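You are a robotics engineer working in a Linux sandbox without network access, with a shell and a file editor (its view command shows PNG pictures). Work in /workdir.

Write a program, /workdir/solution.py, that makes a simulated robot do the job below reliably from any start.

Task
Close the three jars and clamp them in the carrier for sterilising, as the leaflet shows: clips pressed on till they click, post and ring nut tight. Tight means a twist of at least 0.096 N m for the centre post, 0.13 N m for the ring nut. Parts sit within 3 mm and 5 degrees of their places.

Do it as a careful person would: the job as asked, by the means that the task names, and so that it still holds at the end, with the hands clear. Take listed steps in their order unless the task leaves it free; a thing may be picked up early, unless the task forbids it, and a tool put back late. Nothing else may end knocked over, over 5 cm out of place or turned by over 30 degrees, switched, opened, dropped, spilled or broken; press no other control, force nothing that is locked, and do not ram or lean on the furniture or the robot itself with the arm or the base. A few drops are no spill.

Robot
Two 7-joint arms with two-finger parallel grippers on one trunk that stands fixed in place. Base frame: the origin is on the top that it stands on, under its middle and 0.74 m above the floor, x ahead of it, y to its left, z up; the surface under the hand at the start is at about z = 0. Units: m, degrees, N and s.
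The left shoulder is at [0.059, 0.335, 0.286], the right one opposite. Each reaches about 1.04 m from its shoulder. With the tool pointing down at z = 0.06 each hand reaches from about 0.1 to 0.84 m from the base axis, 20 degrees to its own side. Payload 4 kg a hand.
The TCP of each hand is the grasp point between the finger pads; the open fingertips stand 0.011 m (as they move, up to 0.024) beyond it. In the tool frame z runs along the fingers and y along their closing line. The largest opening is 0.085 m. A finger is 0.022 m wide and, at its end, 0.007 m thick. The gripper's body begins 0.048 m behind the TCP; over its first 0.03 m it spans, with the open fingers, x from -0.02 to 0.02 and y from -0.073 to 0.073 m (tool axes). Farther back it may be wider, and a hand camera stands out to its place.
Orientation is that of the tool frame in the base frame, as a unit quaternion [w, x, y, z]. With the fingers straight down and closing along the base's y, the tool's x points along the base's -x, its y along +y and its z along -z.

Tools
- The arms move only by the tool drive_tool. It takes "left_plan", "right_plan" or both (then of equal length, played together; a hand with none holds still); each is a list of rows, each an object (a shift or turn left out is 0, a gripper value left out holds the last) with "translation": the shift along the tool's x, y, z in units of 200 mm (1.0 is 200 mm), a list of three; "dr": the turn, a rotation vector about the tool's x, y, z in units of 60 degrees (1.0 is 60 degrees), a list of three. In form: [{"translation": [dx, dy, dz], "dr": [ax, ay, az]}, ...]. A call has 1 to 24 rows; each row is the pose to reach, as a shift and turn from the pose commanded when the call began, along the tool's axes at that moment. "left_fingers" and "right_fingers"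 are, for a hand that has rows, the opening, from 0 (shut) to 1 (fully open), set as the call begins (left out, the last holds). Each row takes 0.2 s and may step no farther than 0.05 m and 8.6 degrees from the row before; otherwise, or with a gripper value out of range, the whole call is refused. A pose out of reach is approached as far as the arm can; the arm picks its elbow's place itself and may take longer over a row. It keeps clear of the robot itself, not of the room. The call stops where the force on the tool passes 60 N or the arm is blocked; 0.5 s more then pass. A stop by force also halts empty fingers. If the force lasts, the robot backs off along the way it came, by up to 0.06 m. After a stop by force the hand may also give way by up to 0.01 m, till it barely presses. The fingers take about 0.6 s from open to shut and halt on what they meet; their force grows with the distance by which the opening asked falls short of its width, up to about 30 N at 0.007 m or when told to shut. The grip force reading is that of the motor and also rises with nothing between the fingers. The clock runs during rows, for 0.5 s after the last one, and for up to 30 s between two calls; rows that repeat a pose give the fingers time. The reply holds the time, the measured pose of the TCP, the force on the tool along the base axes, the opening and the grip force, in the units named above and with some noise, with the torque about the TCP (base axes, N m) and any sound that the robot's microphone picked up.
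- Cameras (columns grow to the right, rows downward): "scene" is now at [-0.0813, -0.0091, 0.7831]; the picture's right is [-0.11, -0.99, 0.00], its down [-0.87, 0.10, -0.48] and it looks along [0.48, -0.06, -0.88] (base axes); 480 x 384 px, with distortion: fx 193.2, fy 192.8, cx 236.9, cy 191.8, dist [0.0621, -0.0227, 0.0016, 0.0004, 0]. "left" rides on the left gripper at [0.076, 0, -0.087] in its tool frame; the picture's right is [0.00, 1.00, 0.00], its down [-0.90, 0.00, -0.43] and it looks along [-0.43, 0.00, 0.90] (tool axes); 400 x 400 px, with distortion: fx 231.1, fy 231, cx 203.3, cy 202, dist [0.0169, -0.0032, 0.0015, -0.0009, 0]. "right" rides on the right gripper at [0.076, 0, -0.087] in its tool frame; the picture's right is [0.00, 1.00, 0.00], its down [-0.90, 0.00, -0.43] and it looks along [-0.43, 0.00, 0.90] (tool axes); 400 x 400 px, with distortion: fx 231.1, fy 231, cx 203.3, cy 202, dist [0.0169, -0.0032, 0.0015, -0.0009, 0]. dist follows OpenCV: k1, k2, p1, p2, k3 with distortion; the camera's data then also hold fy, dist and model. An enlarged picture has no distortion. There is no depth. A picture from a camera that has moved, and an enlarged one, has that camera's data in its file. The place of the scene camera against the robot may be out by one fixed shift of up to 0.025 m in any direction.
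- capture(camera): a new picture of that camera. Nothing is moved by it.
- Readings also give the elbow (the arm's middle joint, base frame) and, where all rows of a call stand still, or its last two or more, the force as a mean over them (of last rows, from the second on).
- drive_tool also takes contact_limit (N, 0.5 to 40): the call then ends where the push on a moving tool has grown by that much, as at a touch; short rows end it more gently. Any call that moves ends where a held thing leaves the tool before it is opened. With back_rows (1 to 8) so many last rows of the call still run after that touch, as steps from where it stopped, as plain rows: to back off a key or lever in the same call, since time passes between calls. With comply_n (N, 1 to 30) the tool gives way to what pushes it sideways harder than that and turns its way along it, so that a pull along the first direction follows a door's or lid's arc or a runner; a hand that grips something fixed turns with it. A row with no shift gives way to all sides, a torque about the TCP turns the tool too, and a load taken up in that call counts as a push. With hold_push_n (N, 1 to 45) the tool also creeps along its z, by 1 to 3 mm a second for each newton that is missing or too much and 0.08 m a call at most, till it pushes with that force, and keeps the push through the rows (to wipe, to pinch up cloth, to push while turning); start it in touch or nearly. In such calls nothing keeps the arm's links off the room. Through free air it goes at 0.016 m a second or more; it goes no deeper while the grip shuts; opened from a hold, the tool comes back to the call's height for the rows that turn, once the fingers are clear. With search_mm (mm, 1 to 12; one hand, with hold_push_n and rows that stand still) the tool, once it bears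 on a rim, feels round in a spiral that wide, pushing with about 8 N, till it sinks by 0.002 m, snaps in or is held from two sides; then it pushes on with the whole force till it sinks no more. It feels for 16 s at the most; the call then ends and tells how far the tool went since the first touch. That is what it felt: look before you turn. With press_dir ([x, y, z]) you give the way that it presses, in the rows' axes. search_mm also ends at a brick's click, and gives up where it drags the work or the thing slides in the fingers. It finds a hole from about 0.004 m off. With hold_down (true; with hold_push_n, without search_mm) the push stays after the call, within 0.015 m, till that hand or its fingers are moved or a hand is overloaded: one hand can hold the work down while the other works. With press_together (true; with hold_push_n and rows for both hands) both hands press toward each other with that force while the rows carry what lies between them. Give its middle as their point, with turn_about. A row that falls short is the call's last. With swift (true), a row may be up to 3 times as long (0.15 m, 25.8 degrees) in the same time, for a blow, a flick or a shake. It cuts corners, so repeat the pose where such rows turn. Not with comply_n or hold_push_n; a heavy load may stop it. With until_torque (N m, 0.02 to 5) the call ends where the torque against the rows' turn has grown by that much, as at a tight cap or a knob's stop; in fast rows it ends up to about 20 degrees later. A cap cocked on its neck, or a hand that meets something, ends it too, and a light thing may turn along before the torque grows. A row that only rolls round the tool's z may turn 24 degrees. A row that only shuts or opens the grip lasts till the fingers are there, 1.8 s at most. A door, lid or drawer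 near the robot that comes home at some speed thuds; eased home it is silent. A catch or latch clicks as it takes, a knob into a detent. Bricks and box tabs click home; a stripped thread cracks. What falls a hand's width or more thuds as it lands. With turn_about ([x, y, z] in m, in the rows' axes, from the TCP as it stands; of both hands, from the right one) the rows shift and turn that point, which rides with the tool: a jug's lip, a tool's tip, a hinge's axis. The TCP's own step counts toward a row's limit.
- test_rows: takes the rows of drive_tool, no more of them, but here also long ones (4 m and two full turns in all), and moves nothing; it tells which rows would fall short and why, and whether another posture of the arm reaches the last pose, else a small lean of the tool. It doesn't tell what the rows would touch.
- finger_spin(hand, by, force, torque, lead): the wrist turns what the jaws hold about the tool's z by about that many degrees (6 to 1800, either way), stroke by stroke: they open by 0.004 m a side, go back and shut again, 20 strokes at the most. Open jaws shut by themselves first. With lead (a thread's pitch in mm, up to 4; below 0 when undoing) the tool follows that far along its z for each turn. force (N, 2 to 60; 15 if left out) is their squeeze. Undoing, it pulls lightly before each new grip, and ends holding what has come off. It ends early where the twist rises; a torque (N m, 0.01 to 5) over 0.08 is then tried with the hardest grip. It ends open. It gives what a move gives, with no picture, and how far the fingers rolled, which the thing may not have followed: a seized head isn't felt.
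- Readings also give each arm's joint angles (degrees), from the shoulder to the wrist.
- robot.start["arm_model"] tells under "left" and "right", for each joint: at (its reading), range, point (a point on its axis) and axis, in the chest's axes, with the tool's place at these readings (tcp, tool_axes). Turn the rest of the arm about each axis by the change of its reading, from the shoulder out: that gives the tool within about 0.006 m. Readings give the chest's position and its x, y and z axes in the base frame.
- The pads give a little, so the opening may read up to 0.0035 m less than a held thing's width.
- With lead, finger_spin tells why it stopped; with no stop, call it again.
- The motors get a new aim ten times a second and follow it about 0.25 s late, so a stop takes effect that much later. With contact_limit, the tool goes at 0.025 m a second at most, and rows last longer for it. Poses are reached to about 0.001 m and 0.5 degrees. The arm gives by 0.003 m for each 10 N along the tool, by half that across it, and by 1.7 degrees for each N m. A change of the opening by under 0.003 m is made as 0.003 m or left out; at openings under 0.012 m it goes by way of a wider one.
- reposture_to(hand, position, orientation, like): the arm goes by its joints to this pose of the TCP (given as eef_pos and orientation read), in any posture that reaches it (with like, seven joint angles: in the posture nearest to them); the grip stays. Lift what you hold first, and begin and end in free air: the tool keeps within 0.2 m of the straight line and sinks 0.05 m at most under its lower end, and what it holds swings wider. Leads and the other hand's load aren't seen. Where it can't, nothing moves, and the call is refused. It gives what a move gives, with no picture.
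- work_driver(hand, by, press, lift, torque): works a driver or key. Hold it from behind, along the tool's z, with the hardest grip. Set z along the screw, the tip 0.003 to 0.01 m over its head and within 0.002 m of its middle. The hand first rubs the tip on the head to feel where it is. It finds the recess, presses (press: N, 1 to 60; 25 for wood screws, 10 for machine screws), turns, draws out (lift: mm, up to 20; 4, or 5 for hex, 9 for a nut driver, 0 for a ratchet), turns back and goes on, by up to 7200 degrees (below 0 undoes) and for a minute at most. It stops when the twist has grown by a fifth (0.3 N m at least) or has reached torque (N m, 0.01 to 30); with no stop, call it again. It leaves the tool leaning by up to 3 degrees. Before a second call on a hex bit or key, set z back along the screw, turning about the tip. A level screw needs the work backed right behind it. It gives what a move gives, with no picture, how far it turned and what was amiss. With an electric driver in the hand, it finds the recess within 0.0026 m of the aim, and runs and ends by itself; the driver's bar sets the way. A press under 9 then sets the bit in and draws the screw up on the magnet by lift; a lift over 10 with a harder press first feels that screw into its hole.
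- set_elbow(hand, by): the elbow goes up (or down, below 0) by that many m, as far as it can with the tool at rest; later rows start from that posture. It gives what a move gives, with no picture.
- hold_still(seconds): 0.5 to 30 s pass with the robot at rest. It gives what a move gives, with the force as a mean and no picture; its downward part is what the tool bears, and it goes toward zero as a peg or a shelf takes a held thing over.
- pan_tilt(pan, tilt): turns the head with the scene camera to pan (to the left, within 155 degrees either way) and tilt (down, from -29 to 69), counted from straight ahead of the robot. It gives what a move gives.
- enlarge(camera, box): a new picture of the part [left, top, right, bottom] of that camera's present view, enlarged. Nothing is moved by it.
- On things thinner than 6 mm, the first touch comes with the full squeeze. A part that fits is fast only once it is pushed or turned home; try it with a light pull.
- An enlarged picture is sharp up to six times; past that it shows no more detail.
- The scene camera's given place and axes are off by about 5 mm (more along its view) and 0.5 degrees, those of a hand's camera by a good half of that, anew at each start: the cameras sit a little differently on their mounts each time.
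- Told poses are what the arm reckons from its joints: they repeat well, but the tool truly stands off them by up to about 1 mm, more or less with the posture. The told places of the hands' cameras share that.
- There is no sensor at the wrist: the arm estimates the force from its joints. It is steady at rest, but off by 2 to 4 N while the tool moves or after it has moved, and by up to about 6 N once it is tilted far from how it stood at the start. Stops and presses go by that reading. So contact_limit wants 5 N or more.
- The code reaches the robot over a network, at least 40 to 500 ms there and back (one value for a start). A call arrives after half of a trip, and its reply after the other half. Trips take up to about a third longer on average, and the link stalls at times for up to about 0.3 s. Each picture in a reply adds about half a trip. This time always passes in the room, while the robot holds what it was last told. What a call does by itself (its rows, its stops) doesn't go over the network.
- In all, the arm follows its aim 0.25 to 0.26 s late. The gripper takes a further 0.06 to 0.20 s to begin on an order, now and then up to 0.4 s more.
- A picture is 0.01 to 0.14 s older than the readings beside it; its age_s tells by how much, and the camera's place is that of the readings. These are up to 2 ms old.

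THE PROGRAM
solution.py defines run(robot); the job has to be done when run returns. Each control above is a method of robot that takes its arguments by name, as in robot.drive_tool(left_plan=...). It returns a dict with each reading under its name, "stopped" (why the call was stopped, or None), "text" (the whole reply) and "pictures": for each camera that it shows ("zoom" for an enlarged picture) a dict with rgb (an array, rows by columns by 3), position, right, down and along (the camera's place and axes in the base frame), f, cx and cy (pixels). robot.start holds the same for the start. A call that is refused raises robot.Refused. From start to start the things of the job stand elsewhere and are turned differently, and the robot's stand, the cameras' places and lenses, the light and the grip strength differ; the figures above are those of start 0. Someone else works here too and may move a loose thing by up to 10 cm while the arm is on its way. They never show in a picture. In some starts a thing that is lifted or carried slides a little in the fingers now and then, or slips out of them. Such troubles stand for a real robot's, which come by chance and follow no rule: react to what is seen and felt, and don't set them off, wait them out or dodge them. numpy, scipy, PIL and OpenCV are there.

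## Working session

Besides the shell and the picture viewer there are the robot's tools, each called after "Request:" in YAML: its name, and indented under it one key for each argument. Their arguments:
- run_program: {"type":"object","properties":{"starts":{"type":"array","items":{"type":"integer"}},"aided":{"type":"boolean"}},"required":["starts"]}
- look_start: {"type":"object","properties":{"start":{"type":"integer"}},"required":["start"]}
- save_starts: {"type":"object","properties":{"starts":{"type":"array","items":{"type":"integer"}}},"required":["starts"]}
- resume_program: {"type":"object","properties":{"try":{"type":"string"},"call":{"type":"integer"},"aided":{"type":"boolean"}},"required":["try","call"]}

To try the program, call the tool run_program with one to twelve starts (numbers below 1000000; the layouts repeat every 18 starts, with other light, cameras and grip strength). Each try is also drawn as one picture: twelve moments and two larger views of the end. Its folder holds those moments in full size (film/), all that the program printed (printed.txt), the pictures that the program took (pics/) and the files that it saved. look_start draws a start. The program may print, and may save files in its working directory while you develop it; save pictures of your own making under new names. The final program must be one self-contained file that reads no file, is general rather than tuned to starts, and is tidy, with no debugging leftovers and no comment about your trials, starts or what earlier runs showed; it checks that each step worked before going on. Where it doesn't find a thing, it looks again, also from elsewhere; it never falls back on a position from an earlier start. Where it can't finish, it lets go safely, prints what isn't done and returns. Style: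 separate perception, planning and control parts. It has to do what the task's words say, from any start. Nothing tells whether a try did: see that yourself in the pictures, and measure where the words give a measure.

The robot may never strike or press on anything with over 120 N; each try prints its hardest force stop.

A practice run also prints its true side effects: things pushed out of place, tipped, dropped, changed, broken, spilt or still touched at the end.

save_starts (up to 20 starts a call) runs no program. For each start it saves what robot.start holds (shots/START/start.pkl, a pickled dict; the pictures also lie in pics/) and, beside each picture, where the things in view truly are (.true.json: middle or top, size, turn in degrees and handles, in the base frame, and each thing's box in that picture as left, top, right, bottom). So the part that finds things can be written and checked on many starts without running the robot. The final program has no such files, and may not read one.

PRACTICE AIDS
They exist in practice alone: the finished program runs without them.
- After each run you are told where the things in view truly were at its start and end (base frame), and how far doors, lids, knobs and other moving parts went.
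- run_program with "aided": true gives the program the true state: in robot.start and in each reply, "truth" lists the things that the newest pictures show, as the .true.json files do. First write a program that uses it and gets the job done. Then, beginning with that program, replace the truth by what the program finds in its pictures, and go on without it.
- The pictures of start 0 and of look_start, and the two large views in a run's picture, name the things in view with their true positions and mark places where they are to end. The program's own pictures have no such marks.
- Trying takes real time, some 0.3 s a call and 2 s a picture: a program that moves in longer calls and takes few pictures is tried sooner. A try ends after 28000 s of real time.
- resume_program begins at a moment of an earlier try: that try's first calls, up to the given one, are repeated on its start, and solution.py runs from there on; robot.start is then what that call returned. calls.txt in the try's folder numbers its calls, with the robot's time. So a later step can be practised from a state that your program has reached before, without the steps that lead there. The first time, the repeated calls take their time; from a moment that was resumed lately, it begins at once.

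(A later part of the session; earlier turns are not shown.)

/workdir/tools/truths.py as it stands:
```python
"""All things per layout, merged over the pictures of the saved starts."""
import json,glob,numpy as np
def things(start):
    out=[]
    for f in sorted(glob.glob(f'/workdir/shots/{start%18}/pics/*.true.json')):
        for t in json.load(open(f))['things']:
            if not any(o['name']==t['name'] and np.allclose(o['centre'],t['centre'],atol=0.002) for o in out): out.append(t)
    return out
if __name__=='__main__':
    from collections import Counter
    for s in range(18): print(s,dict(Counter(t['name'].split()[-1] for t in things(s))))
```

```bash
cd /workdir && wc -l src/* && cat src/42_space.py
```

```text
    36 src/00_head.py
   229 src/10_geometry.py
    94 src/20_parts.py
   114 src/30_picture.py
   129 src/32_fit.py
   223 src/34_search.py
   108 src/40_kin.py
   402 src/42_space.py
    52 src/44_views.py
   103 src/46_grips.py
   261 src/48_moves.py
   216 src/50_arm.py
   328 src/60_lookout.py
   153 src/70_handler.py
   184 src/80_job.py
    12 src/90_run.py
  2644 total
# ======================================================================================
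# Planning: free space and routes
# ======================================================================================

FULL_OPENING = 0.085
SIDE_WALL = -0.388


def fingertip(opening):
    """How far the fingertips stand beyond the TCP; they swing forward as they close."""
    link = 57.15 * MM
    sine = opening / (2 * link) - 0.094
    return 11 * MM + link * (np.sqrt(1 - sine ** 2) - 0.759)


def hand_solids(opening):
    """The gripper with its camera and wrist, in the tool frame."""
    half, tip = opening / 2 / MM, fingertip(opening) / MM
    solids = [block(*extents) for extents in (
        ((-25, 25), (-40, 40), (-48, -75)), ((-39, 39), (-42, 42), (-72, -300)), ((-60, 0), (-20, 20), (-80, -140)),
        ((50, 102), (-26, 26), (-76, -135)), ((0, 88), (-47, 47), (-130, -200)))]
    for side in (1, -1):
        solids += [block((-width, width), (side * inner, side * outer), zs) for width, inner, outer, zs in (
            (11, half, half + 7.5, (tip, tip - 38)), (8, half, half + 14, (tip - 4, tip - 34)),
            (15, half + 1, half + 34, (tip - 31, tip - 48)), (20, half + 2, max(half + 34, 60), (tip - 44, -60)),
            (20, 0, max(half + 34, 69), (-48, -105)))]
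        knuckle, root = np.array([[0, side * (half + 7.5), tip - 44.5], [0, side * 13.2, -77.5]]) * MM
        solids.append(block((-19.5, 19.5), (-6, 6), (-5, 57), frame(knuckle, Y, root - knuckle)))
    return solids


def towel_solid(board):
    return Box((-0.305, 0), (-0.415, -0.45), (0.42, 0.75), board)


def booth_solids(board):
    """The furniture round the work board, whose frame lies on the table under the board's middle."""
    leaflet = board @ shift(0.155, 0, 0) @ turn(Y, 36)
    return [Box((-0.21, 0.45), (SIDE_WALL, -0.42), (0, 1.0), board),
            Box((-0.16, 0.45), (SIDE_WALL + 0.012, -0.42), (0.58, 1.0), board),  # room for the elbow's housing
            Box((-0.21, -0.16), (-0.372, -0.425), (0, 1.0), board),  # the wall's front post
            Box((-0.64, 0), (-0.405, -0.455), (0.705, 0.765), board),  # towel rail
            Box((-0.64, -0.58), (-0.41, -0.45), (0.71, 1.5), board),  # its stay
            Box((0.35, 0.45), (-0.44, 0.65), (0, 1.0), board),  # back wall
            Box((0.29, 0.45), (0.53, 0.66), (0, 1.0), board),  # its left post
            Box((0.29, 0.45), (-0.36, -0.44), (0, 1.0), board),  # its right post
            Box((-0.30, 0.45), (-0.46, 0.65), (0.96, 1.1), board),  # roof
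            Box((0, 0.2), (-0.39, 0.075), (0, 0.34), leaflet),
            Box((0.01, 0.26), (0.37, 0.62), (0, 0.08), board)]  # cloth


MAST = [Box((-0.15, 0.07), (-0.055, 0.055), (0, 0.06)), Box((-0.2, 0.04), (-0.04, 0.04), (0, 0.9)),
        Box((-0.28, -0.02), (-0.12, 0.12), (0.72, 1.0))]


class Load:
    """What a hand is like as it moves: its opening, and the part in it with its pose in the tool frame.

    origin is where the part was taken from; seen is the hold as the hand's camera makes it out, and with what clarity.
    """

    def __init__(self, opening, part=None, hold=None, origin=None):
        self.opening, self.part, self.hold, self.origin = opening, part, hold, origin
        self.seen, self.clarity = hold, 0.0
        self.solids = hand_solids(opening)
        self.corners = np.concatenate([solid.corners() for solid in self.solids])
        self.cargo = carry(hold, part.kind.outline) if part else np.zeros((0, 3))

    def slid(self, seen):
        """The load after its part has slid to where it is now seen."""
        load = Load(self.opening, self.part, seen @ inverse(self.seen) @ self.hold, self.origin)
        load.seen, load.clarity = seen, self.clarity
        return load

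    def lowest(self, tools):
        """The height of the lowest point of hand and cargo at each of a stack of tool poses."""
        return (tools[:, 2, :3] @ np.r_[self.corners, self.cargo].T).min(1) + tools[:, 2, 3]


@functools.cache
def empty_hand(opening):
    return Load(opening)


def softened(room):
    """The clearance from something that is better avoided, but need not be: it gets tight, but never blocked."""
    return np.where(room < 0.01, 0.005 + 0.005 * np.exp(np.minimum(room - 0.01, 0) / 0.02), room)


class Workspace:
    """Everything that an arm has to keep clear of.

    Balls cover the arm: a link's lies a share of the way from one joint to another, the hand's at an x, y and z.
    """

    LINK_BALLS = [*((1, 3, share, 0.058) for share in (0.25, 0.45, 0.65, 0.85)), (1, 3, 1.0, 0.072),
                  *((3, 5, share, 0.052) for share in (0.25, 0.5, 0.75)), (3, 5, 1.0, 0.06),
                  (5, 6, 0.5, 0.047), (5, 6, 1.0, 0.044)]
    HAND_BALLS = [(0, 0, -0.1, 0.055), (0, 0, -0.02, 0.055), (0, 0.04, -0.06, 0.04), (0, -0.04, -0.06, 0.04),
                  (0.08, 0, -0.11, 0.055)]
    UPPER_ARM, SWAY = np.array([share for start, _, share, _ in LINK_BALLS if start == 1]), 0.012

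    def __init__(self, arms, board):
        self.arms, self.parts = arms, []
        self.columns = [Cylinder(radius, heights, pose=shift(arm.kinematics.shoulder))
                        for arm in arms for radius, heights in ((49, (-300, -70)), (66, (-70, 55)))]
        self.furnish(board)

    def furnish(self, board):
        self.board, self.towel, self.booth = board, towel_solid(board), booth_solids(board)
        self.furniture = MAST + self.booth
        self.ground = [Box((-1.2, 1.2), (-1.4, 1.4), (-1, 0)), Box(*BOARD.extents, board)]

    def in_booth(self, points):
        """Whether points lie ahead of the trunk and on this side of the wall."""
        return (points[..., 0] > 0.09) & (carry(inverse(self.board), points)[..., 1] > SIDE_WALL)

    def aside(self, arm, points):
        """How far points lie from the middle of the board towards an arm's own side."""
        return arm.sign * carry(inverse(self.board), points)[..., 1]

    def arms_for(self, point, busy=None):
        """Both arms, the handier for a point first; near the middle that is the one at work."""
        return sorted(self.arms,
                      key=lambda arm: 0.24 * (arm is not busy if busy else arm.resting) - self.aside(arm, point))

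    def settled(self, kind, pose):
        """A measured pose, made level and set on the ground where it is nearly so."""
        middle, axis = carry(pose, kind.middle), max(pose[:3, :3].T, key=lambda axis: abs(axis[2]))
        axis = axis * np.sign(axis[2])
        if 0.01 < angle_between(axis, Z) < 2 and (kind.period or abs(pose[2, 2]) > 0.9):
            pose = turned_about(pose, middle, np.cross(axis, Z), angle_between(axis, Z))
        height = nearest(self.ground, carry(pose, kind.surface)).min()
        if kind is SEAL and height > STICK_HEIGHT / 2:
            height -= STICK_HEIGHT
        return shift(0, 0, -height) @ pose if abs(height) < 3 * MM else pose

    def solids(self, without=()):
        return [solid for part in self.standing(without) for solid in part.placed(part.kind.solids)]

    def landing(self, kind, pose):
        """Where a part would land that fell straight down from a pose."""
        solids = self.ground + self.solids()
        while (room := nearest(solids, carry(pose, kind.outline)).min()) > 1 * MM:
            pose = shift(0, 0, -room) @ pose
        return pose

    def furniture_room(self, points, radii=0.0):
        return np.minimum(nearest(self.furniture, points) - radii, softened(self.towel.distance(points) - radii))

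    def balls(self, arm, postures):
        """The tool's poses, and spheres that cover the arm's links and then its hand."""
        tool, points, _ = arm.kinematics.forward(postures)
        links = [points[:, a] + share * (points[:, b] - points[:, a]) for a, b, share, _ in self.LINK_BALLS]
        hand = np.array(self.HAND_BALLS)
        centres = np.concatenate([np.stack(links, 1), carry(tool, hand[:, :3])], 1)
        return tool, centres, np.r_[[ball[3] for ball in self.LINK_BALLS], hand[:, 3]]

    def arm_room(self, arm, postures, sway=SWAY):
        """The clearance of the arm's links from the furniture and the parts, and of all of it from the robot.

        The arm picks its elbow's place itself, so in the booth that is allowed some sway.
        A resting arm sets out only after the other has gone to rest, so that is where it has to expect it.
        """
        _, centres, radii = self.balls(arm, postures)
        count, upper = len(self.LINK_BALLS), len(self.UPPER_ARM)
        solids = self.ground + [part.bounds() for part in self.standing()]
        room = np.min([(nearest(solids, centres[:, :count]) - radii[:count]).min(1),
                       self.furniture_room(centres[:, :count], radii[:count]).min(1),
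                       (nearest(self.booth, centres[:, :upper]) - radii[:upper] - sway * self.UPPER_ARM).min(1),
                       (nearest(self.columns, centres[:, 7:]) - radii[7:]).min(1)], axis=0)
        for other in self.arms:
            if other is not arm:
                posture = other.rest_posture if arm.resting else other.posture
                spacing = norm(centres[:, :, None] - self.balls(other, posture[None])[1][0])
                room = np.minimum(room, (spacing - radii - radii[:, None]).min((1, 2)) - 0.02)
        own = norm(centres[:, count:, None] - centres[:, None, :4]) - radii[:4] - radii[count:, None]
        return np.minimum(room, own.min((1, 2)))

    def clutter(self):
        """The height to which loose parts may reach. They can be anywhere, so the hands cross the table above it."""
        fitted = [part.kind for part in self.parts if part.fitted or part.held]
        return BOARD_TOP + max([kind.extents[2, 1] for kind in STOCK if fitted.count(kind) < STOCK[kind]], default=0)

    def standing(self, without=()):
        return [part for part in self.parts if not (part.held or part.lost or part in without)]

    def loose(self, *kinds):
        return [part for part in self.standing() if part.kind in kinds and not part.fitted]

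    def hand_room(self, tools, load, without=()):
        """The clearance of the hand alone at each of a stack of tool poses; the ground and what is fitted need less."""
        corners = carry(tools, load.corners)
        room = np.minimum(self.furniture_room(corners) - 2 * MM, nearest(self.ground, corners) + 2 * MM).min(1)
        for part in self.standing(without):
            kind, local = part.kind, inverse(tools) @ part.pose
            near = np.flatnonzero(nearest(load.solids, carry(local, kind.middle)) < kind.radius + 0.03)
            for points in (kind.outline, kind.surface):
                if len(near):
                    distance = nearest(load.solids, carry(local[near], points)).min(1)
                    room[near] = np.minimum(room[near], distance + 1.5 * MM * part.fitted)
                    near = near[(distance > 0) & (distance < 0.01 + 0.12 * kind.radius)]
        return np.minimum(room, 0.03)

    def cargo_room(self, tools, load):
        if not load.part:
            return np.full(len(tools), np.inf)
        points = carry(tools, load.cargo)
        return np.minimum(nearest(self.ground + self.solids(), points), self.furniture_room(points)).min(1)

    def room(self, arm, postures, load, floor=-1.0, sway=SWAY):
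        tools = arm.kinematics.forward(postures)[0]
        return np.min([self.arm_room(arm, postures, sway), self.hand_room(tools, load), self.cargo_room(tools, load),
                       softened(load.lowest(tools) - floor)], axis=0)


def keeps_clear(room, margin):
    """Whether a way keeps a margin. It may begin or end with less, if it gets no worse than there."""
    if room.min() >= margin:
        return True
    tight = np.flatnonzero(room < margin)
    lead = tight[tight == np.arange(len(tight))]
    tail = tight[tight == len(room) - len(tight) + np.arange(len(tight))]
    return len(np.union1d(lead, tail)) == len(tight) and all(
        room[run].min() > min(room[end], room[-1]) - 2 * MM for run, end in ((lead, 0), (tail, -1)) if len(run))


def easiest(stances, start):
    """The least cost of getting from a posture into one of some stances, and that stance."""
    postures, costs = stances
    costs = costs + np.abs(postures - start).max(1)
    return (costs.min(), postures[costs.argmin()]) if len(costs) else (np.inf, None)


class Router:
    """Finds ways for one arm. A route is a list of ("rows", poses) and ("joints", posture)."""

    MARGIN = 0.012
    SWING_MARGIN = 0.018
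    WEIGHTS = np.array([1, 1, 0.8, 0.8, 0.4, 0.4, 0.1])
    SLACK, JOINT_STEP, PATIENCE = 7, 9, 150
    LIFTS = np.array([0, 0.03, 0.06, 0.1, 0.14, 0.2])

    def __init__(self, arm, space):
        self.arm, self.space, self.kinematics = arm, space, arm.kinematics
        self.random, self.refused = np.random.default_rng(0), []

    def able_for(self, postures, legs):
        """The cost of starting the short straight legs of a job from each posture; infinite if it fails."""
        if not len(postures):
            return np.zeros(0)
        trace, able = self.kinematics.follow(postures, polyline([legs[0], *legs], step=0.03))
        room = self.space.arm_room(self.arm, trace.reshape(-1, 7)).reshape(trace.shape[:2]).min(1)
        slack = self.kinematics.slack(trace).min(1)
        cost = 3 * np.maximum(0, 25 - slack) + 3000 * np.maximum(0, 0.035 - room) + 100 * (postures[:, 5] < -10)
        return np.where(able & (slack > self.SLACK) & (room > 0.005), cost, np.inf)

    def can_follow(self, legs):
        return np.isfinite(self.able_for(self.kinematics.postures(legs[0]), legs)).any()

    def stances(self, pose):
        """A few postures that reach a pose with some room to spare, and what each of them costs."""
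        postures = self.kinematics.postures(pose, swivel_step=18)
        if not len(postures):
            return postures, np.zeros(0)
        slack, room = self.kinematics.slack(postures), self.space.arm_room(self.arm, postures)
        costs = 3 * np.maximum(0, 25 - slack) + 3000 * np.maximum(0, 0.035 - room) + 100 * (postures[:, 5] < -10)
        good = (slack > self.SLACK + 1) & (room > 0.006)
        return postures[good], costs[good]

    @staticmethod
    def raised(pose, height):
        return shift(0, 0, max(0, height - pose[2, 3])) @ pose

    def straight(self, start, path, load):
        """The posture in which a path of poses ends, or None if it is not free."""
        trace, able = self.kinematics.follow(start[None], path)
        trace = np.r_[start[None], trace[0]]
        slack = self.kinematics.slack(trace)
        if not able[0] or slack.min() < min(self.SLACK, slack[0] - 0.5):
            return None
        share = np.array([0, 1 / 3, 2 / 3])[:, None]
        fine = np.r_[(trace[:-1, None] + share * np.diff(trace, axis=0)[:, None]).reshape(-1, 7), trace[-1:]]
        return trace[-1] if keeps_clear(self.space.room(self.arm, fine, load), self.MARGIN) else None

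    def trace(self, path):
        """The postures of the arm on a path, from the present one on."""
        start = self.arm.posture[None]
        return np.r_[start, self.kinematics.follow(start, path)[0][0]]

    def paced(self, path):
        """A path with further rows wherever a joint could not keep up, for then the elbow would stray."""
        counts = np.ceil(np.abs(np.diff(self.trace(path), axis=0)).max(1) / self.JOINT_STEP)
        return np.concatenate([line(a, b, rows=count) for a, b, count in zip([self.arm.aim, *path], path, counts)])

    def sure_rows(self, path):
        """How many rows of a path the arm may take at once.

        Near things they are few where it is wayward: by a joint's stop, or with a straight shoulder or wrist.
        """
        trace = self.trace(path)
        room = self.space.arm_room(self.arm, trace)
        if room.min() < min(3 * MM, room[0] - 3 * MM):
            return 0
        wayward = np.abs(trace[:, [1, 5]]).min() < 18 or self.kinematics.slack(trace).min() < 18
        return 5 if room.min() < 0.05 and wayward else 24

    def by_rows(self, legs, load):
        here, goal = self.arm.aim, legs[0]
        lowest = min(here[2, 3], goal[2, 3])
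        if norm(here[:2, 3] - goal[:2, 3]) > 0.05:
            across = line(here, goal)
            lowest = max(lowest, self.space.clutter() + self.MARGIN + (across[:, 2, 3] - load.lowest(across)).max())
        options = []
        for extra, height in itertools.product((0, -1, 1), lowest + self.LIFTS):
            top, over = self.raised(here, height), self.raised(goal, height)
            rise = line(here, top) if height > here[2, 3] else []
            fall = line(over, goal) if height > goal[2, 3] else []
            options.append(np.array([*rise, *line(top, over, extra_turns=extra), *fall]))
        for path in sorted(options, key=lambda path: len(path) + 100 * path[:, 2, 3].max()):
            end = self.straight(self.arm.posture, path, load) if len(path) < 70 else None
            if end is not None and self.able_for(end[None], legs)[0] < 110:
                return [("rows", path)]
        return None

    def swing_room(self, a, b, load):
        """Postures on the way of a joint move, and the clearance in each."""
        postures = np.linspace(a, b, int(np.abs(b - a).max() / 3) + 2)
        room = self.space.room(self.arm, postures, load, self.space.clutter(), sway=0)
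        for posture in self.refused:
            room[np.abs(postures - posture).max(1) < 10] = 0
        return postures, room

    def swing_is_free(self, a, b, load):
        return keeps_clear(self.swing_room(a, b, load)[1], self.SWING_MARGIN)

    def swings(self, start, goals, load, patience):
        """Postures that lead from start to one of some goals by free joint moves (two random trees that meet)."""
        for goal in goals:
            if self.swing_is_free(start, goal, load):
                return [goal]
        trees = [[[start]], [[goal] for goal in goals]]
        for attempt, goal in zip(range(patience), itertools.cycle(goals)):
            aim = start + self.random.uniform() * (goal - start) + self.random.normal(0, min(30 + attempt, 80), 7)
            aim = np.clip(aim, self.kinematics.low + 10, self.kinematics.high - 10)
            ends = []
            for tree in trees[::1 if attempt % 2 else -1]:
                way = min(tree, key=lambda way: norm((way[-1] - aim) * self.WEIGHTS))
                reached = self.free_stretch(way[-1], aim, load)
                if reached is None:
                    break
                tree.append(way + [reached])
                ends.append(aim := reached)
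            if len(ends) == 2 and np.allclose(*ends):
                return self.shortened(trees[0][-1] + trees[1][-1][-2::-1], load)
        return None

    def free_stretch(self, a, b, load):
        """The farthest posture on the way from a to b that a free joint move reaches, if it is worth the move."""
        postures, room = self.swing_room(a, b, load)
        tight = np.flatnonzero(room < min(room[0] - 0.5 * MM, self.SWING_MARGIN))
        good = np.flatnonzero(room[:tight[0] if len(tight) else None] > self.SWING_MARGIN + 2 * MM)
        return postures[good[-1]] if len(good) and good[-1] > 2 else None

    def shortened(self, postures, load):
        for _ in range(8 * len(postures)):
            first, last = np.sort(self.random.uniform(0, len(postures) - 1, 2))
            i, j = int(first), int(last)
            a = postures[i] + (first - i) * (postures[i + 1] - postures[i])
            b = postures[j] + (last - j) * (postures[j + 1] - postures[j])
            if j - i > 1 and self.swing_room(a, b, load)[1].min() > self.SWING_MARGIN:
                postures = postures[:i + 1] + [a, b] + postures[j + 1:]
        kept = [0]
        while kept[-1] < len(postures) - 1:
            kept.append(next((j for j in range(len(postures) - 1, kept[-1] + 1, -1)
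                              if self.swing_is_free(postures[kept[-1]], postures[j], load)), kept[-1] + 1))
        return [postures[index] for index in kept[1:]]

    def by_joints(self, legs, load, patience=PATIENCE):
        start, route = self.arm.posture, []
        for height in (height for height in (0.25, 0.2, 0.15, 0.1) if height > self.arm.aim[2, 3] + 0.015):
            path = line(self.arm.aim, self.raised(self.arm.aim, height))
            end = self.straight(start, path, load)
            if end is not None and self.space.room(self.arm, end[None], load)[0] > self.SWING_MARGIN:
                start, route = end, [("rows", path)]
                break
        for lift in (0.25, 0.0):
            above = self.raised(legs[0], lift)
            descent = line(above, legs[0])
            postures = self.kinematics.postures(above)
            cost = self.able_for(postures, [above, *legs]) + np.abs(postures - start).max(1)
            goals = [postures[index] for index in np.argsort(cost)[:4]
                     if np.isfinite(cost[index]) and self.straight(postures[index], descent, load) is not None]
            if swings := self.swings(start, goals, load, patience):
                return route + [("joints", posture) for posture in swings] + [("rows", descent)]
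        return None

    def route(self, legs, load, patience):
        """A way to the first of some poses, arriving in a posture that can go on through the others."""
        return self.by_rows(legs, load) or self.by_joints(legs, load, patience)
```

```bash
cd /workdir && cat src/50_arm.py src/40_kin.py
```

```text
# ======================================================================================
# Control: one arm
# ======================================================================================

def read_pose(position, orientation):
    pose = shift(position)
    pose[:3, :3] = Rotation.from_quat(np.roll(orientation, -1)).as_matrix()
    return pose


class Link:
    """The connection to the robot; it keeps the newest readings and counts the clicks that were heard."""

    def __init__(self, robot):
        self.robot, self.readings, self.at_rest, self.clicks = robot, robot.start, True, 0

    def call(self, name, **arguments):
        try:
            reply = getattr(self.robot, name)(**arguments)
        except self.robot.Refused as refusal:
            raise Unreachable(f"{name} was refused: {refusal}") from refusal
        self.clicks += "snap" in reply["text"]
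        if "left_eef_pos" in reply:
            self.readings, self.at_rest = reply, name == "hold_still"
        return reply

    def settle(self):
        """Lets the arms come fully to rest, so that the readings stay true."""
        if not self.at_rest:
            self.call("hold_still", seconds=0.5)


class Arm:
    """Moves one arm. aim is the pose last commanded, tool the pose last measured."""

    MAX_ROWS = 24

    def __init__(self, link, side):
        self.link, self.side, self.sign = link, side, 1 if side == "left" else -1
        start = link.robot.start
        chest = frame(start["chest position"], *start["chest axes"][1:])
        self.kinematics = Kinematics(start["arm_model"][side], chest)
        self.aim = self.tool
        self.load = Load(FULL_OPENING)
        self.camera = Camera(start["pictures"][side], self.tool)
        self.router, self.resting, self.rest_posture = None, False, self.posture

    def reading(self, name):
        return np.array(self.link.readings[f"{self.side}_{name}"])

    @property
    def tool(self):
        return read_pose(self.reading("eef_pos"), self.reading("orientation"))

    @property
    def posture(self):
        return self.reading("joint angles")

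    @property
    def opening(self):
        return float(self.reading("opening"))

    def holds(self, width):
        """Whether the fingers press on something of about this width."""
        return -4.5 * MM < self.opening - width < 3 * MM and self.reading("gripper_force") > 8

    def drive(self, poses, opening=None, **options):
        """Runs through poses as rows, till the arm is stopped or falls short, and returns the last reply."""
        for first in range(0, len(poses), self.MAX_ROWS):
            batch = poses[first:first + self.MAX_ROWS]
            options[f"{self.side}_plan"] = [
                {"translation": (carry(inverse(self.aim), pose[:3, 3]) / 0.2).tolist(),
                 "dr": (turn_vector(self.aim, pose) / 60).tolist()} for pose in batch]
            if opening is not None:
                options[f"{self.side}_fingers"] = float(np.clip(opening / FULL_OPENING, 0, 1))
            reply = self.link.call("drive_tool", **options)
            self.aim = batch[-1]
            distance, angle = gap(self.aim, self.tool)
            if reply["stopped"] or "hold_push_n" in options or distance > 4 * MM or angle > 2:
                self.aim = self.tool
                break
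        return reply

    def move(self, pose, step=0.04, settle=0, **options):
        return self.drive(list(line(self.aim, pose, step)) + [pose] * settle, **options)

    def stay(self, rows=2, **options):
        return self.drive([self.aim] * rows, **options)

    def wind(self, point, angle, step, lead=0.0, **options):
        """Turns the tool clockwise round the vertical through a point, by step a row, sinking by lead a turn."""
        angles = np.linspace(0, angle, int(np.ceil(abs(angle) / step)) + 1)[1:]
        poses = [lifted(turned_about(self.aim, point, -Z, turned), -lead * turned / 360) for turned in angles]
        return self.drive(poses, **options)

    def spin(self, angle, lead, **options):
        """Spins a round thing between the fingers; returns the angle and whether its twist ended that."""
        reply = self.link.call("finger_spin", hand=self.side, by=angle, force=20, lead=np.sign(angle) * lead / MM,
                               **options)
        self.aim = self.tool
        return reply["fingers rolled"], bool(reply["stopped"])

    def swing(self, posture):
        """Goes to a posture by the joints, in stretches short enough to be taken as planned. Tells if it got there."""
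        start = self.posture
        count = int(np.abs((posture - start) * [1, 1, 1, 1, 1, 1, 0.25]).max() / 35) + 1
        for between in np.linspace(start, posture, count + 1)[1:]:
            pose = self.kinematics.forward(between[None])[0][0]
            quaternion = np.roll(Rotation.from_matrix(pose[:3, :3]).as_quat(), 1)
            try:
                reply = self.link.call("reposture_to", hand=self.side, position=pose[:3, 3].tolist(),
                                       orientation=quaternion.tolist(), like=between.tolist())
            except Unreachable:
                self.router.refused.append(between)
                return False
            self.aim = self.tool if reply["stopped"] else pose
            if reply["stopped"]:
                self.router.refused.append(between)
                raise Setback(f"the {self.side} arm was stopped: {reply['stopped']}")
            if np.abs(self.posture - between).max() > 20:
                return False
        return True

    def glide(self, path):
        """Goes along a path of poses, as long as the rest of it stays free. Tells if it got to the end."""
        while len(path):
            path = self.router.paced(path)
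            rows = self.router.sure_rows(path)
            if rows and (stopped := self.drive(path[:rows])["stopped"]):
                raise Setback(f"the {self.side} arm was stopped: {stopped}")
            if not rows or gap(self.aim, path[:rows][-1])[0] > 6 * MM:
                return False
            path = path[rows:]
        return True

    def travel(self, plan):
        """Follows the route that plan gives, and asks for a new one where the arm does not move as foreseen."""
        for _ in range(4):
            route = plan()
            if not route:
                break
            if all(self.swing(where) if how == "joints" else self.glide(where) for how, where in route):
                return
        raise Unreachable(f"there is no free way for the {self.side} arm")

    def go(self, *legs, patience=Router.PATIENCE):
        """Goes to the first pose, in a posture from which the others can be reached in turn."""
        self.travel(lambda: self.router.route(legs, self.load, patience))

    def sidestep(self, pose):
        """Goes straight to a pose nearby if the way is free, and tells if it did."""
        path = line(self.aim, pose)
        return self.router.straight(self.posture, path, self.load) is not None and self.glide(path)

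    def true_up(self, pose):
        """Takes out the small error with which the arm has come to rest."""
        self.link.settle()
        distance, angle = gap(pose, self.tool)
        if distance > 0.9 * MM or angle > 0.8:
            self.aim = self.tool
            self.move(pose, settle=1)

    def set_opening(self, opening):
        self.stay(1, opening=opening)
        self.load = Load(opening)

    def close_on(self, width):
        """Closes the fingers on something of this width, and tells whether they hold it."""
        self.stay(1, opening=max(width - 0.015, 0))
        return self.holds(width)

    def shoot(self, target, radius):
        """A picture of a ball round a point, from where the hand is."""
        self.link.settle()
        reply = self.link.call("enlarge", camera=self.side, box=self.camera.window(self.tool, target, radius))
        return Picture(reply["pictures"]["zoom"], self.camera, self.tool, hand_solids(self.opening))

    def view(self, target, radius, height, **wishes):
        """Brings the camera to a good place for a picture of a ball round a point, and takes it."""
        poses = list(itertools.islice(view_poses(self, target, radius, height, **wishes), 6))
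        ways = list(itertools.product((self.router.by_rows, self.router.by_joints), poses))
        self.travel(lambda: next(filter(None, (way([pose], self.load) for way, pose in ways)), None))
        return self.shoot(target, radius)


class Crew:
    """The two arms. One works while the other rests out of its way."""

    RESTS = {"left": shift(0.08, 0.42, 0.33) @ turn(Z, 150) @ DOWN,
             "right": shift(0.17, -0.26, 0.44) @ turn(Z, 180) @ DOWN}

    def __init__(self, link, board):
        self.arms = [Arm(link, side) for side in self.RESTS]
        self.space = Workspace(self.arms, board)
        for arm in self.arms:
            arm.router = Router(arm, self.space)

    def at_work(self):
        return min(self.arms, key=lambda arm: arm.resting)

    def send_to_rest(self, arm):
        if not arm.resting:
            arm.go(self.space.board @ self.RESTS[arm.side], patience=4000)
            arm.resting, arm.rest_posture = True, arm.posture

    def call_on(self, arm):
        """Has the other arm make way. If that is outside the booth, it needs all the room to come in."""
        for other in self.arms:
            if other is not arm:
                if not self.space.in_booth(other.tool[:3, 3]):
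                    self.send_to_rest(arm)
                self.send_to_rest(other)
        arm.resting = False
        return arm


# ======================================================================================
# Planning: the arm
# ======================================================================================

def skew(v):
    return np.cross(np.eye(3), v)


def about(axis, angles):
    """Rotation matrices about one axis, for an array of angles in radians."""
    k = skew(axis)
    return np.eye(3) + np.sin(angles)[..., None, None] * k + (1 - np.cos(angles))[..., None, None] * (k @ k)


class Kinematics:
    """One seven-joint arm. Postures are arrays (n, 7) of joint angles."""

    def __init__(self, model, chest):
        self.rest = np.array(model["at"])
        self.low, self.high = np.array(model["range"]).T
        self.points = carry(chest, model["point"])
        self.axes = unit(np.array(model["axis"]) @ chest[:3, :3].T)
        self.tool = chest @ frame(model["tcp"], *model["tool_axes"][1:])
        upright, points, axes = (part[0] for part in self.forward(np.zeros((1, 7))))
        self.upright = upright[:3, :3]
        self.signs = np.sign(axes.sum(1))
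        self.shoulder = points[1]
        self.lengths = norm(np.diff([points[1], points[3], points[5], upright[:3, 3]], axis=0))

    def forward(self, postures):
        """The tool's poses, and a point on each joint's axis with that axis."""
        angles = np.radians(postures - self.rest)
        rot, origin = np.tile(np.eye(3), (len(angles), 1, 1)), np.zeros((len(angles), 3))
        points, axes = [], []
        for joint, (point, axis) in enumerate(zip(self.points, self.axes)):
            points.append(rot @ point + origin)
            axes.append(rot @ axis)
            rot = rot @ about(axis, angles[:, joint])
            origin = points[-1] - rot @ point
        poses = np.tile(np.eye(4), (len(angles), 1, 1))
        poses[:, :3, :3], poses[:, :3, 3] = rot, origin
        return poses @ self.tool, np.stack(points, 1), np.stack(axes, 1)

    def nudge(self, postures, target):
        """The least joint motion towards a pose, and how far off the tool was before it."""
        tool, points, axes = self.forward(postures)
        spin = np.cross(tool[:, :3, :3], target[..., :3, :3], axis=-2).sum(-1) / 2
        error = np.c_[target[..., :3, 3] - tool[:, :3, 3], spin]
        levers = np.concatenate([np.cross(axes, tool[:, None, :3, 3] - points), axes], -1)
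        weights = np.linalg.solve(np.swapaxes(levers, 1, 2) @ levers + 2e-5 * np.eye(6), error[..., None])
        return postures + np.degrees(levers @ weights)[..., 0], norm(error)

    def follow(self, postures, path):
        """How the arm, from each posture, takes a path of poses: (n, rows, 7), and whether it can."""
        trace, able = [], np.ones(len(postures), bool)
        for target in path:
            before = postures
            for _ in range(3):
                postures, error = self.nudge(postures, target)
            able &= (error < 0.003) & (np.abs(postures - before).max(1) < 35)
            trace.append(postures)
        return np.stack(trace, 1), able

    def slack(self, postures):
        """The distance to the nearest joint stop."""
        return np.minimum(postures - self.low, self.high - postures).min(-1)

    def roll_room(self, posture, way):
        """How far the last joint can still turn the tool about its z, one way (1) or the other (-1)."""
        return self.high[6] - posture[6] if way * self.axes[6] @ self.tool[:3, 2] > 0 else posture[6] - self.low[6]

    def within_reach(self, poses):
        """Whether the elbow can bend and stretch far enough for each of a stack of poses."""
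        upper, fore, hand = self.lengths
        span = norm(poses[:, :3, 3] - hand * poses[:, :3, 2] - self.shoulder)
        bend = np.degrees(np.arccos(np.clip((span ** 2 - upper ** 2 - fore ** 2) / (2 * upper * fore), -1, 1)))
        return (bend > self.low[3] + 15) & (bend < self.high[3] - 7)

    def postures(self, target, swivel_step=12):
        """A spread of postures that reach a pose."""
        upper, fore, hand = self.lengths
        reach = target[:3, 3] - hand * target[:3, 2] - self.shoulder
        span = norm(reach)
        if not abs(upper - fore) < span < upper + fore:
            return np.zeros((0, 7))
        along = (span ** 2 + upper ** 2 - fore ** 2) / (2 * span)
        across = frame(self.shoulder, Z, reach)[:3, :2]
        swivel = np.radians(np.arange(-90, 91, swivel_step))
        outward = np.c_[np.sin(swivel), np.cos(swivel)] @ across.T
        elbow = along * unit(reach) + np.sqrt(upper ** 2 - along ** 2) * outward
        found = []
        for shoulder_side, wrist_side in itertools.product((1, -1), repeat=2):
            rot, angles = np.tile(np.eye(3), (len(elbow), 1, 1)), []
            for link, side in ((elbow, shoulder_side), (reach - elbow, 1), (target[:3, 2], wrist_side)):
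                x, y, z = np.einsum("nji,nj->in", rot, np.broadcast_to(unit(link), elbow.shape))
                angles += [np.arctan2(side * y, side * x), side * np.arccos(np.clip(z, -1, 1))]
                rot = rot @ about(Z, angles[-2]) @ about(Y, angles[-1])
            rest = np.swapaxes(rot, 1, 2) @ target[:3, :3] @ self.upright.T
            angles.append(np.arctan2(rest[:, 1, 0], rest[:, 0, 0]))
            found.append(np.degrees(angles).T * self.signs)
        found = np.concatenate(found)
        found = found[self.slack(found) > -3]
        for _ in range(4):
            found, error = self.nudge(found, target)
        return found[(error < 0.001) & (self.slack(found) > 0)]
```

```bash
cd /workdir && grep -n "arm_room\|\.room(\|keeps_clear\|furniture_room\|swing_room\|\.furniture\b\|MAST" src/* tools/*.py dev/*.py | cut -c1-170; cat tools/startcheck.py; cat dev/survey.py; cat build.sh
```

```text
src/42_space.py:52:MAST = [Box((-0.15, 0.07), (-0.055, 0.055), (0, 0.06)), Box((-0.2, 0.04), (-0.04, 0.04), (0, 0.9)),
src/42_space.py:111:        self.furniture = MAST + self.booth
src/42_space.py:148:    def furniture_room(self, points, radii=0.0):
src/42_space.py:149:        return np.minimum(nearest(self.furniture, points) - radii, softened(self.towel.distance(points) - radii))
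src/42_space.py:159:    def arm_room(self, arm, postures, sway=SWAY):
src/42_space.py:169:                       self.furniture_room(centres[:, :count], radii[:count]).min(1),
src/42_space.py:194:        room = np.minimum(self.furniture_room(corners) - 2 * MM, nearest(self.ground, corners) + 2 * MM).min(1)
src/42_space.py:209:        return np.minimum(nearest(self.ground + self.solids(), points), self.furniture_room(points)).min(1)
src/42_space.py:213:        return np.min([self.arm_room(arm, postures, sway), self.hand_room(tools, load), self.cargo_room(tools, load),
src/42_space.py:217:def keeps_clear(room, margin):
src/42_space.py:253:        room = self.space.arm_room(self.arm, trace.reshape(-1, 7)).reshape(trace.shape[:2]).min(1)
src/42_space.py:266:        slack, room = self.kinematics.slack(postures), self.space.arm_room(self.arm, postures)
src/42_space.py:284:        return trace[-1] if keeps_clear(self.space.room(self.arm, fine, load), self.MARGIN) else None
src/42_space.py:302:        room = self.space.arm_room(self.arm, trace)
src/42_space.py:326:    def swing_room(self, a, b, load):
src/42_space.py:329:        room = self.space.room(self.arm, postures, load, self.space.clutter(), sway=0)
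src/42_space.py:335:        return keeps_clear(self.swing_room(a, b, load)[1], self.SWING_MARGIN)
src/42_space.py:360:        postures, room = self.swing_room(a, b, load)
src/42_space.py:371:            if j - i > 1 and self.swing_room(a, b, load)[1].min() > self.SWING_MARGIN:
src/42_space.py:384:            if end is not None and self.space.room(self.arm, end[None], load)[0] > self.SWING_MARGIN:
src/48_moves.py:183:        return nearest(self.space.ground + self.space.furniture, turned).min() > -3 * MM and arm.router.can_follow(way)
src/48_moves.py:199:        room = np.minimum(room, self.space.furniture_room(spots) - 0.04) - part.kind.radius
src/60_lookout.py:138:        room = np.minimum(nearest(self.space.solids() + self.space.columns, points), self.space.furniture_room(points))
src/60_lookout.py:145:        places = [place for place in places if self.space.in_booth(place) and self.space.furniture_room(place) > 0.01]
tools/dev6.py:21:        _,c,rad=sp.balls(a,r['like'][None]); c=c[0]; r['mast']=[(s.distance(c)-rad).min()*1e3 for s in MAST]
tools/h2.py:15:    for i,s in enumerate(sp.furniture+[sp.towel]): d=s.distance(c[:11])-r[:11]; out.append((round(d.min()*1e3),'f%d/b%d'%(i,d.argmin())))
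tools/hits.py:19:        for i,s in enumerate(sp.furniture+[sp.towel]): d=s.distance(c[:11])-r[:11]; out.append((round(d.min()*1e3),'f%d/b%d'%(i,d.argmin())))
tools/pc2.py:32:        for i,s in enumerate(sp.furniture+sp.ground):
tools/pc2.py:33:            d=s.distance(c).min(0)+(0.002 if i>=len(sp.furniture) else -0.002); out.append((d.min(),'f%d/h%d'%(i,d.argmin()//8)))
tools/pc2.py:40:    slack=arm.kinematics.slack(P); room=sp.arm_room(arm,P); ok=slack>8
tools/pc2.py:43:    for i,s in enumerate(sp.furniture): d=s.distance(c[:n])-r[:n]; out.append((d.min(),'f%d/b%d'%(i,d.argmin())))
tools/pc2.py:68:                    rooms.append(sp.arm_room(a,P).max() if len(P) else -1)
tools/pc2.py:84:    for i,s in enumerate(sp.furniture): d=s.distance(c[:n])-r[:n]; out.append((d.min(),'f%d/b%d'%(i,d.argmin())))
tools/red5.py:16:        d,i,j=min(((s.distance(cc[:11])-r[:11]).min(),i,(s.distance(cc[:11])-r[:11]).argmin()) for i,s in enumerate(sp.furniture))
tools/startcheck.py:11:    r0=[sp.arm_room(a,a.posture[None])[0]*1e3 for a in crew.arms]
tools/t2.py:11:        o=sorted((round((b.distance(cc[:11])-r[:11]).min()*1e3),'f%d/b%d'%(i,(b.distance(cc[:11])-r[:11]).argmin())) for i,b in enumerate(sp.furniture))
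tools/t2.py:12:        print(q,arm.kinematics.slack(q).round(),sp.arm_room(arm,q[None])*1e3,o[:2])
tools/t4.py:9:    print('swings',start,sp.room(arm,start[None],load,sp.clutter())*1e3,len(goals),[(g.round(),sp.room(arm,g[None],load,sp.clutter())*1e3) for g in goals]);
dev/solution_fallback.py:964:MAST = [Box((-0.15, 0.07), (-0.055, 0.055), (0, 0.06)), Box((-0.2, 0.04), (-0.04, 0.04), (0, 0.9)),
dev/solution_fallback.py:1018:        self.furniture = MAST + booth_solids(board)
dev/solution_fallback.py:1054:    def furniture_room(self, points, radii=0.0):
dev/solution_fallback.py:1055:        return np.minimum(nearest(self.furniture, points) - radii, softened(self.towel.distance(points) - radii))
dev/solution_fallback.py:1065:    def arm_room(self, arm, postures):
dev/solution_fallback.py:1074:                       self.furniture_room(centres[:, :count], radii[:count]).min(1),
dev/solution_fallback.py:1098:        room = np.minimum(self.furniture_room(corners) - 2 * MM, nearest(self.ground, corners) + 2 * MM).min(1)
dev/solution_fallback.py:1113:        return np.minimum(nearest(self.ground + self.solids(), points), self.furniture_room(points)).min(1)
dev/solution_fallback.py:1117:        return np.min([self.arm_room(arm, postures), self.hand_room(tools, load), self.cargo_room(tools, load),
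dev/solution_fallback.py:1121:def keeps_clear(room, margin):
dev/solution_fallback.py:1157:        room = self.space.arm_room(self.arm, trace.reshape(-1, 7)).reshape(trace.shape[:2]).min(1)
dev/solution_fallback.py:1170:        slack, room = self.kinematics.slack(postures), self.space.arm_room(self.arm, postures)
dev/solution_fallback.py:1188:        return trace[-1] if keeps_clear(self.space.room(self.arm, fine, load), self.MARGIN) else None
dev/solution_fallback.py:1194:        room = self.space.arm_room(self.arm, trace)
dev/solution_fallback.py:1217:    def swing_room(self, a, b, load):
dev/solution_fallback.py:1220:        room = self.space.room(self.arm, postures, load, self.space.clutter())
dev/solution_fallback.py:1226:        return keeps_clear(self.swing_room(a, b, load)[1], self.SWING_MARGIN)
dev/solution_fallback.py:1250:        postures, room = self.swing_room(a, b, load)
dev/solution_fallback.py:1261:            if j - i > 1 and self.swing_room(a, b, load)[1].min() > self.SWING_MARGIN:
dev/solution_fallback.py:1274:            if end is not None and self.space.room(self.arm, end[None], load)[0] > self.SWING_MARGIN:
dev/solution_fallback.py:1623:        return nearest(self.space.ground + self.space.furniture, turned).min() > -3 * MM and arm.router.can_follow(way)
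dev/solution_fallback.py:1639:        room = np.minimum(room, self.space.furniture_room(spots) - 0.04) - part.kind.radius
dev/solution_fallback.py:2038:        room = np.minimum(nearest(self.space.solids() + self.space.columns, points), self.space.furniture_room(points))
dev/solution_fallback.py:2045:        places = [place for place in places if self.space.in_booth(place) and self.space.furniture_room(place) > 0.01]
"""The survey's motions for all saved starts with the kinematic mock."""
from plancheck import *
np.set_printoptions(precision=0,suppress=True,linewidth=200)
import truths
if os.environ.get('SWAY'): Workspace.ELBOW_SWAY=float(os.environ['SWAY'])
starts=[int(a) for a in sys.argv[1:]] or sorted(int(s) for s in os.listdir('/workdir/shots'))
for s in starts:
    m=mock.Mock(s,G); c=[t for t in truths.things(s) if 'base' in t['name'] or 'carrier' in t['name']][0]
    board=pickle.load(open('/workdir/tools/boards.pkl','rb'))[s%18]
    crew=Crew(Link(m),board); lo=Lookout(crew); sp=crew.space; t=time.time(); out=[]
    r0=[sp.arm_room(a,a.posture[None])[0]*1e3 for a in crew.arms]
    arms=sorted(crew.arms,key=lambda arm:norm(arm.tool[:2,3]-lo.carrier.pose[:2,3]))
    try:
        out.append(len(lo.views(arms[0],lo.carrier.pose[:3,3],0.16,FAR,2))); lo.carrier.lost=False
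        for arm in arms:
            persist(crew.call_on,arm)
            out.append(len(lo.views(arm,lo.carrier.middle(),0.105,CLOSE,4,[[arm.sign*y+c for c in(0,30,-30)] for y in(0,90,180,270)])))
            out.append(sum(len(lo.views(arm,carry(sp.board,(x,arm.sign*y,0.015)),0.15,FAR,1,[range(0,360,90)])) for x,y in lo.TILES))
    except Setback as e: out.append(str(e))
    print(s,np.array(r0),out,'cpu %.0f sim %.0f calls %d'%(time.time()-t,m.t,m.calls),flush=True)
def run(robot):
    try:
        job=begin(robot)
        if any(map(job.lookout.missing,STOCK)):
            job.lookout.find_again(); checkpoint(job); log('again: missing',[k.name for k in STOCK if job.lookout.missing(k)],loud=True)
    except Exception: log(traceback.format_exc()[-600:],loud=True)
#!/bin/bash
# build.sh [experiment file [state.pkl]]: without one, the final program
cd /workdir
if [ -n "$1" ]; then cat $(ls src/*.py | grep -v 90_) dev/dbg.py "$1" > solution.py; else cat src/*.py > solution.py; fi
if [ -n "$2" ]; then echo "BLOB='$(base64 -w0 $2)'" >> solution.py; fi
python3 -m py_compile solution.py && rm -rf __pycache__
```

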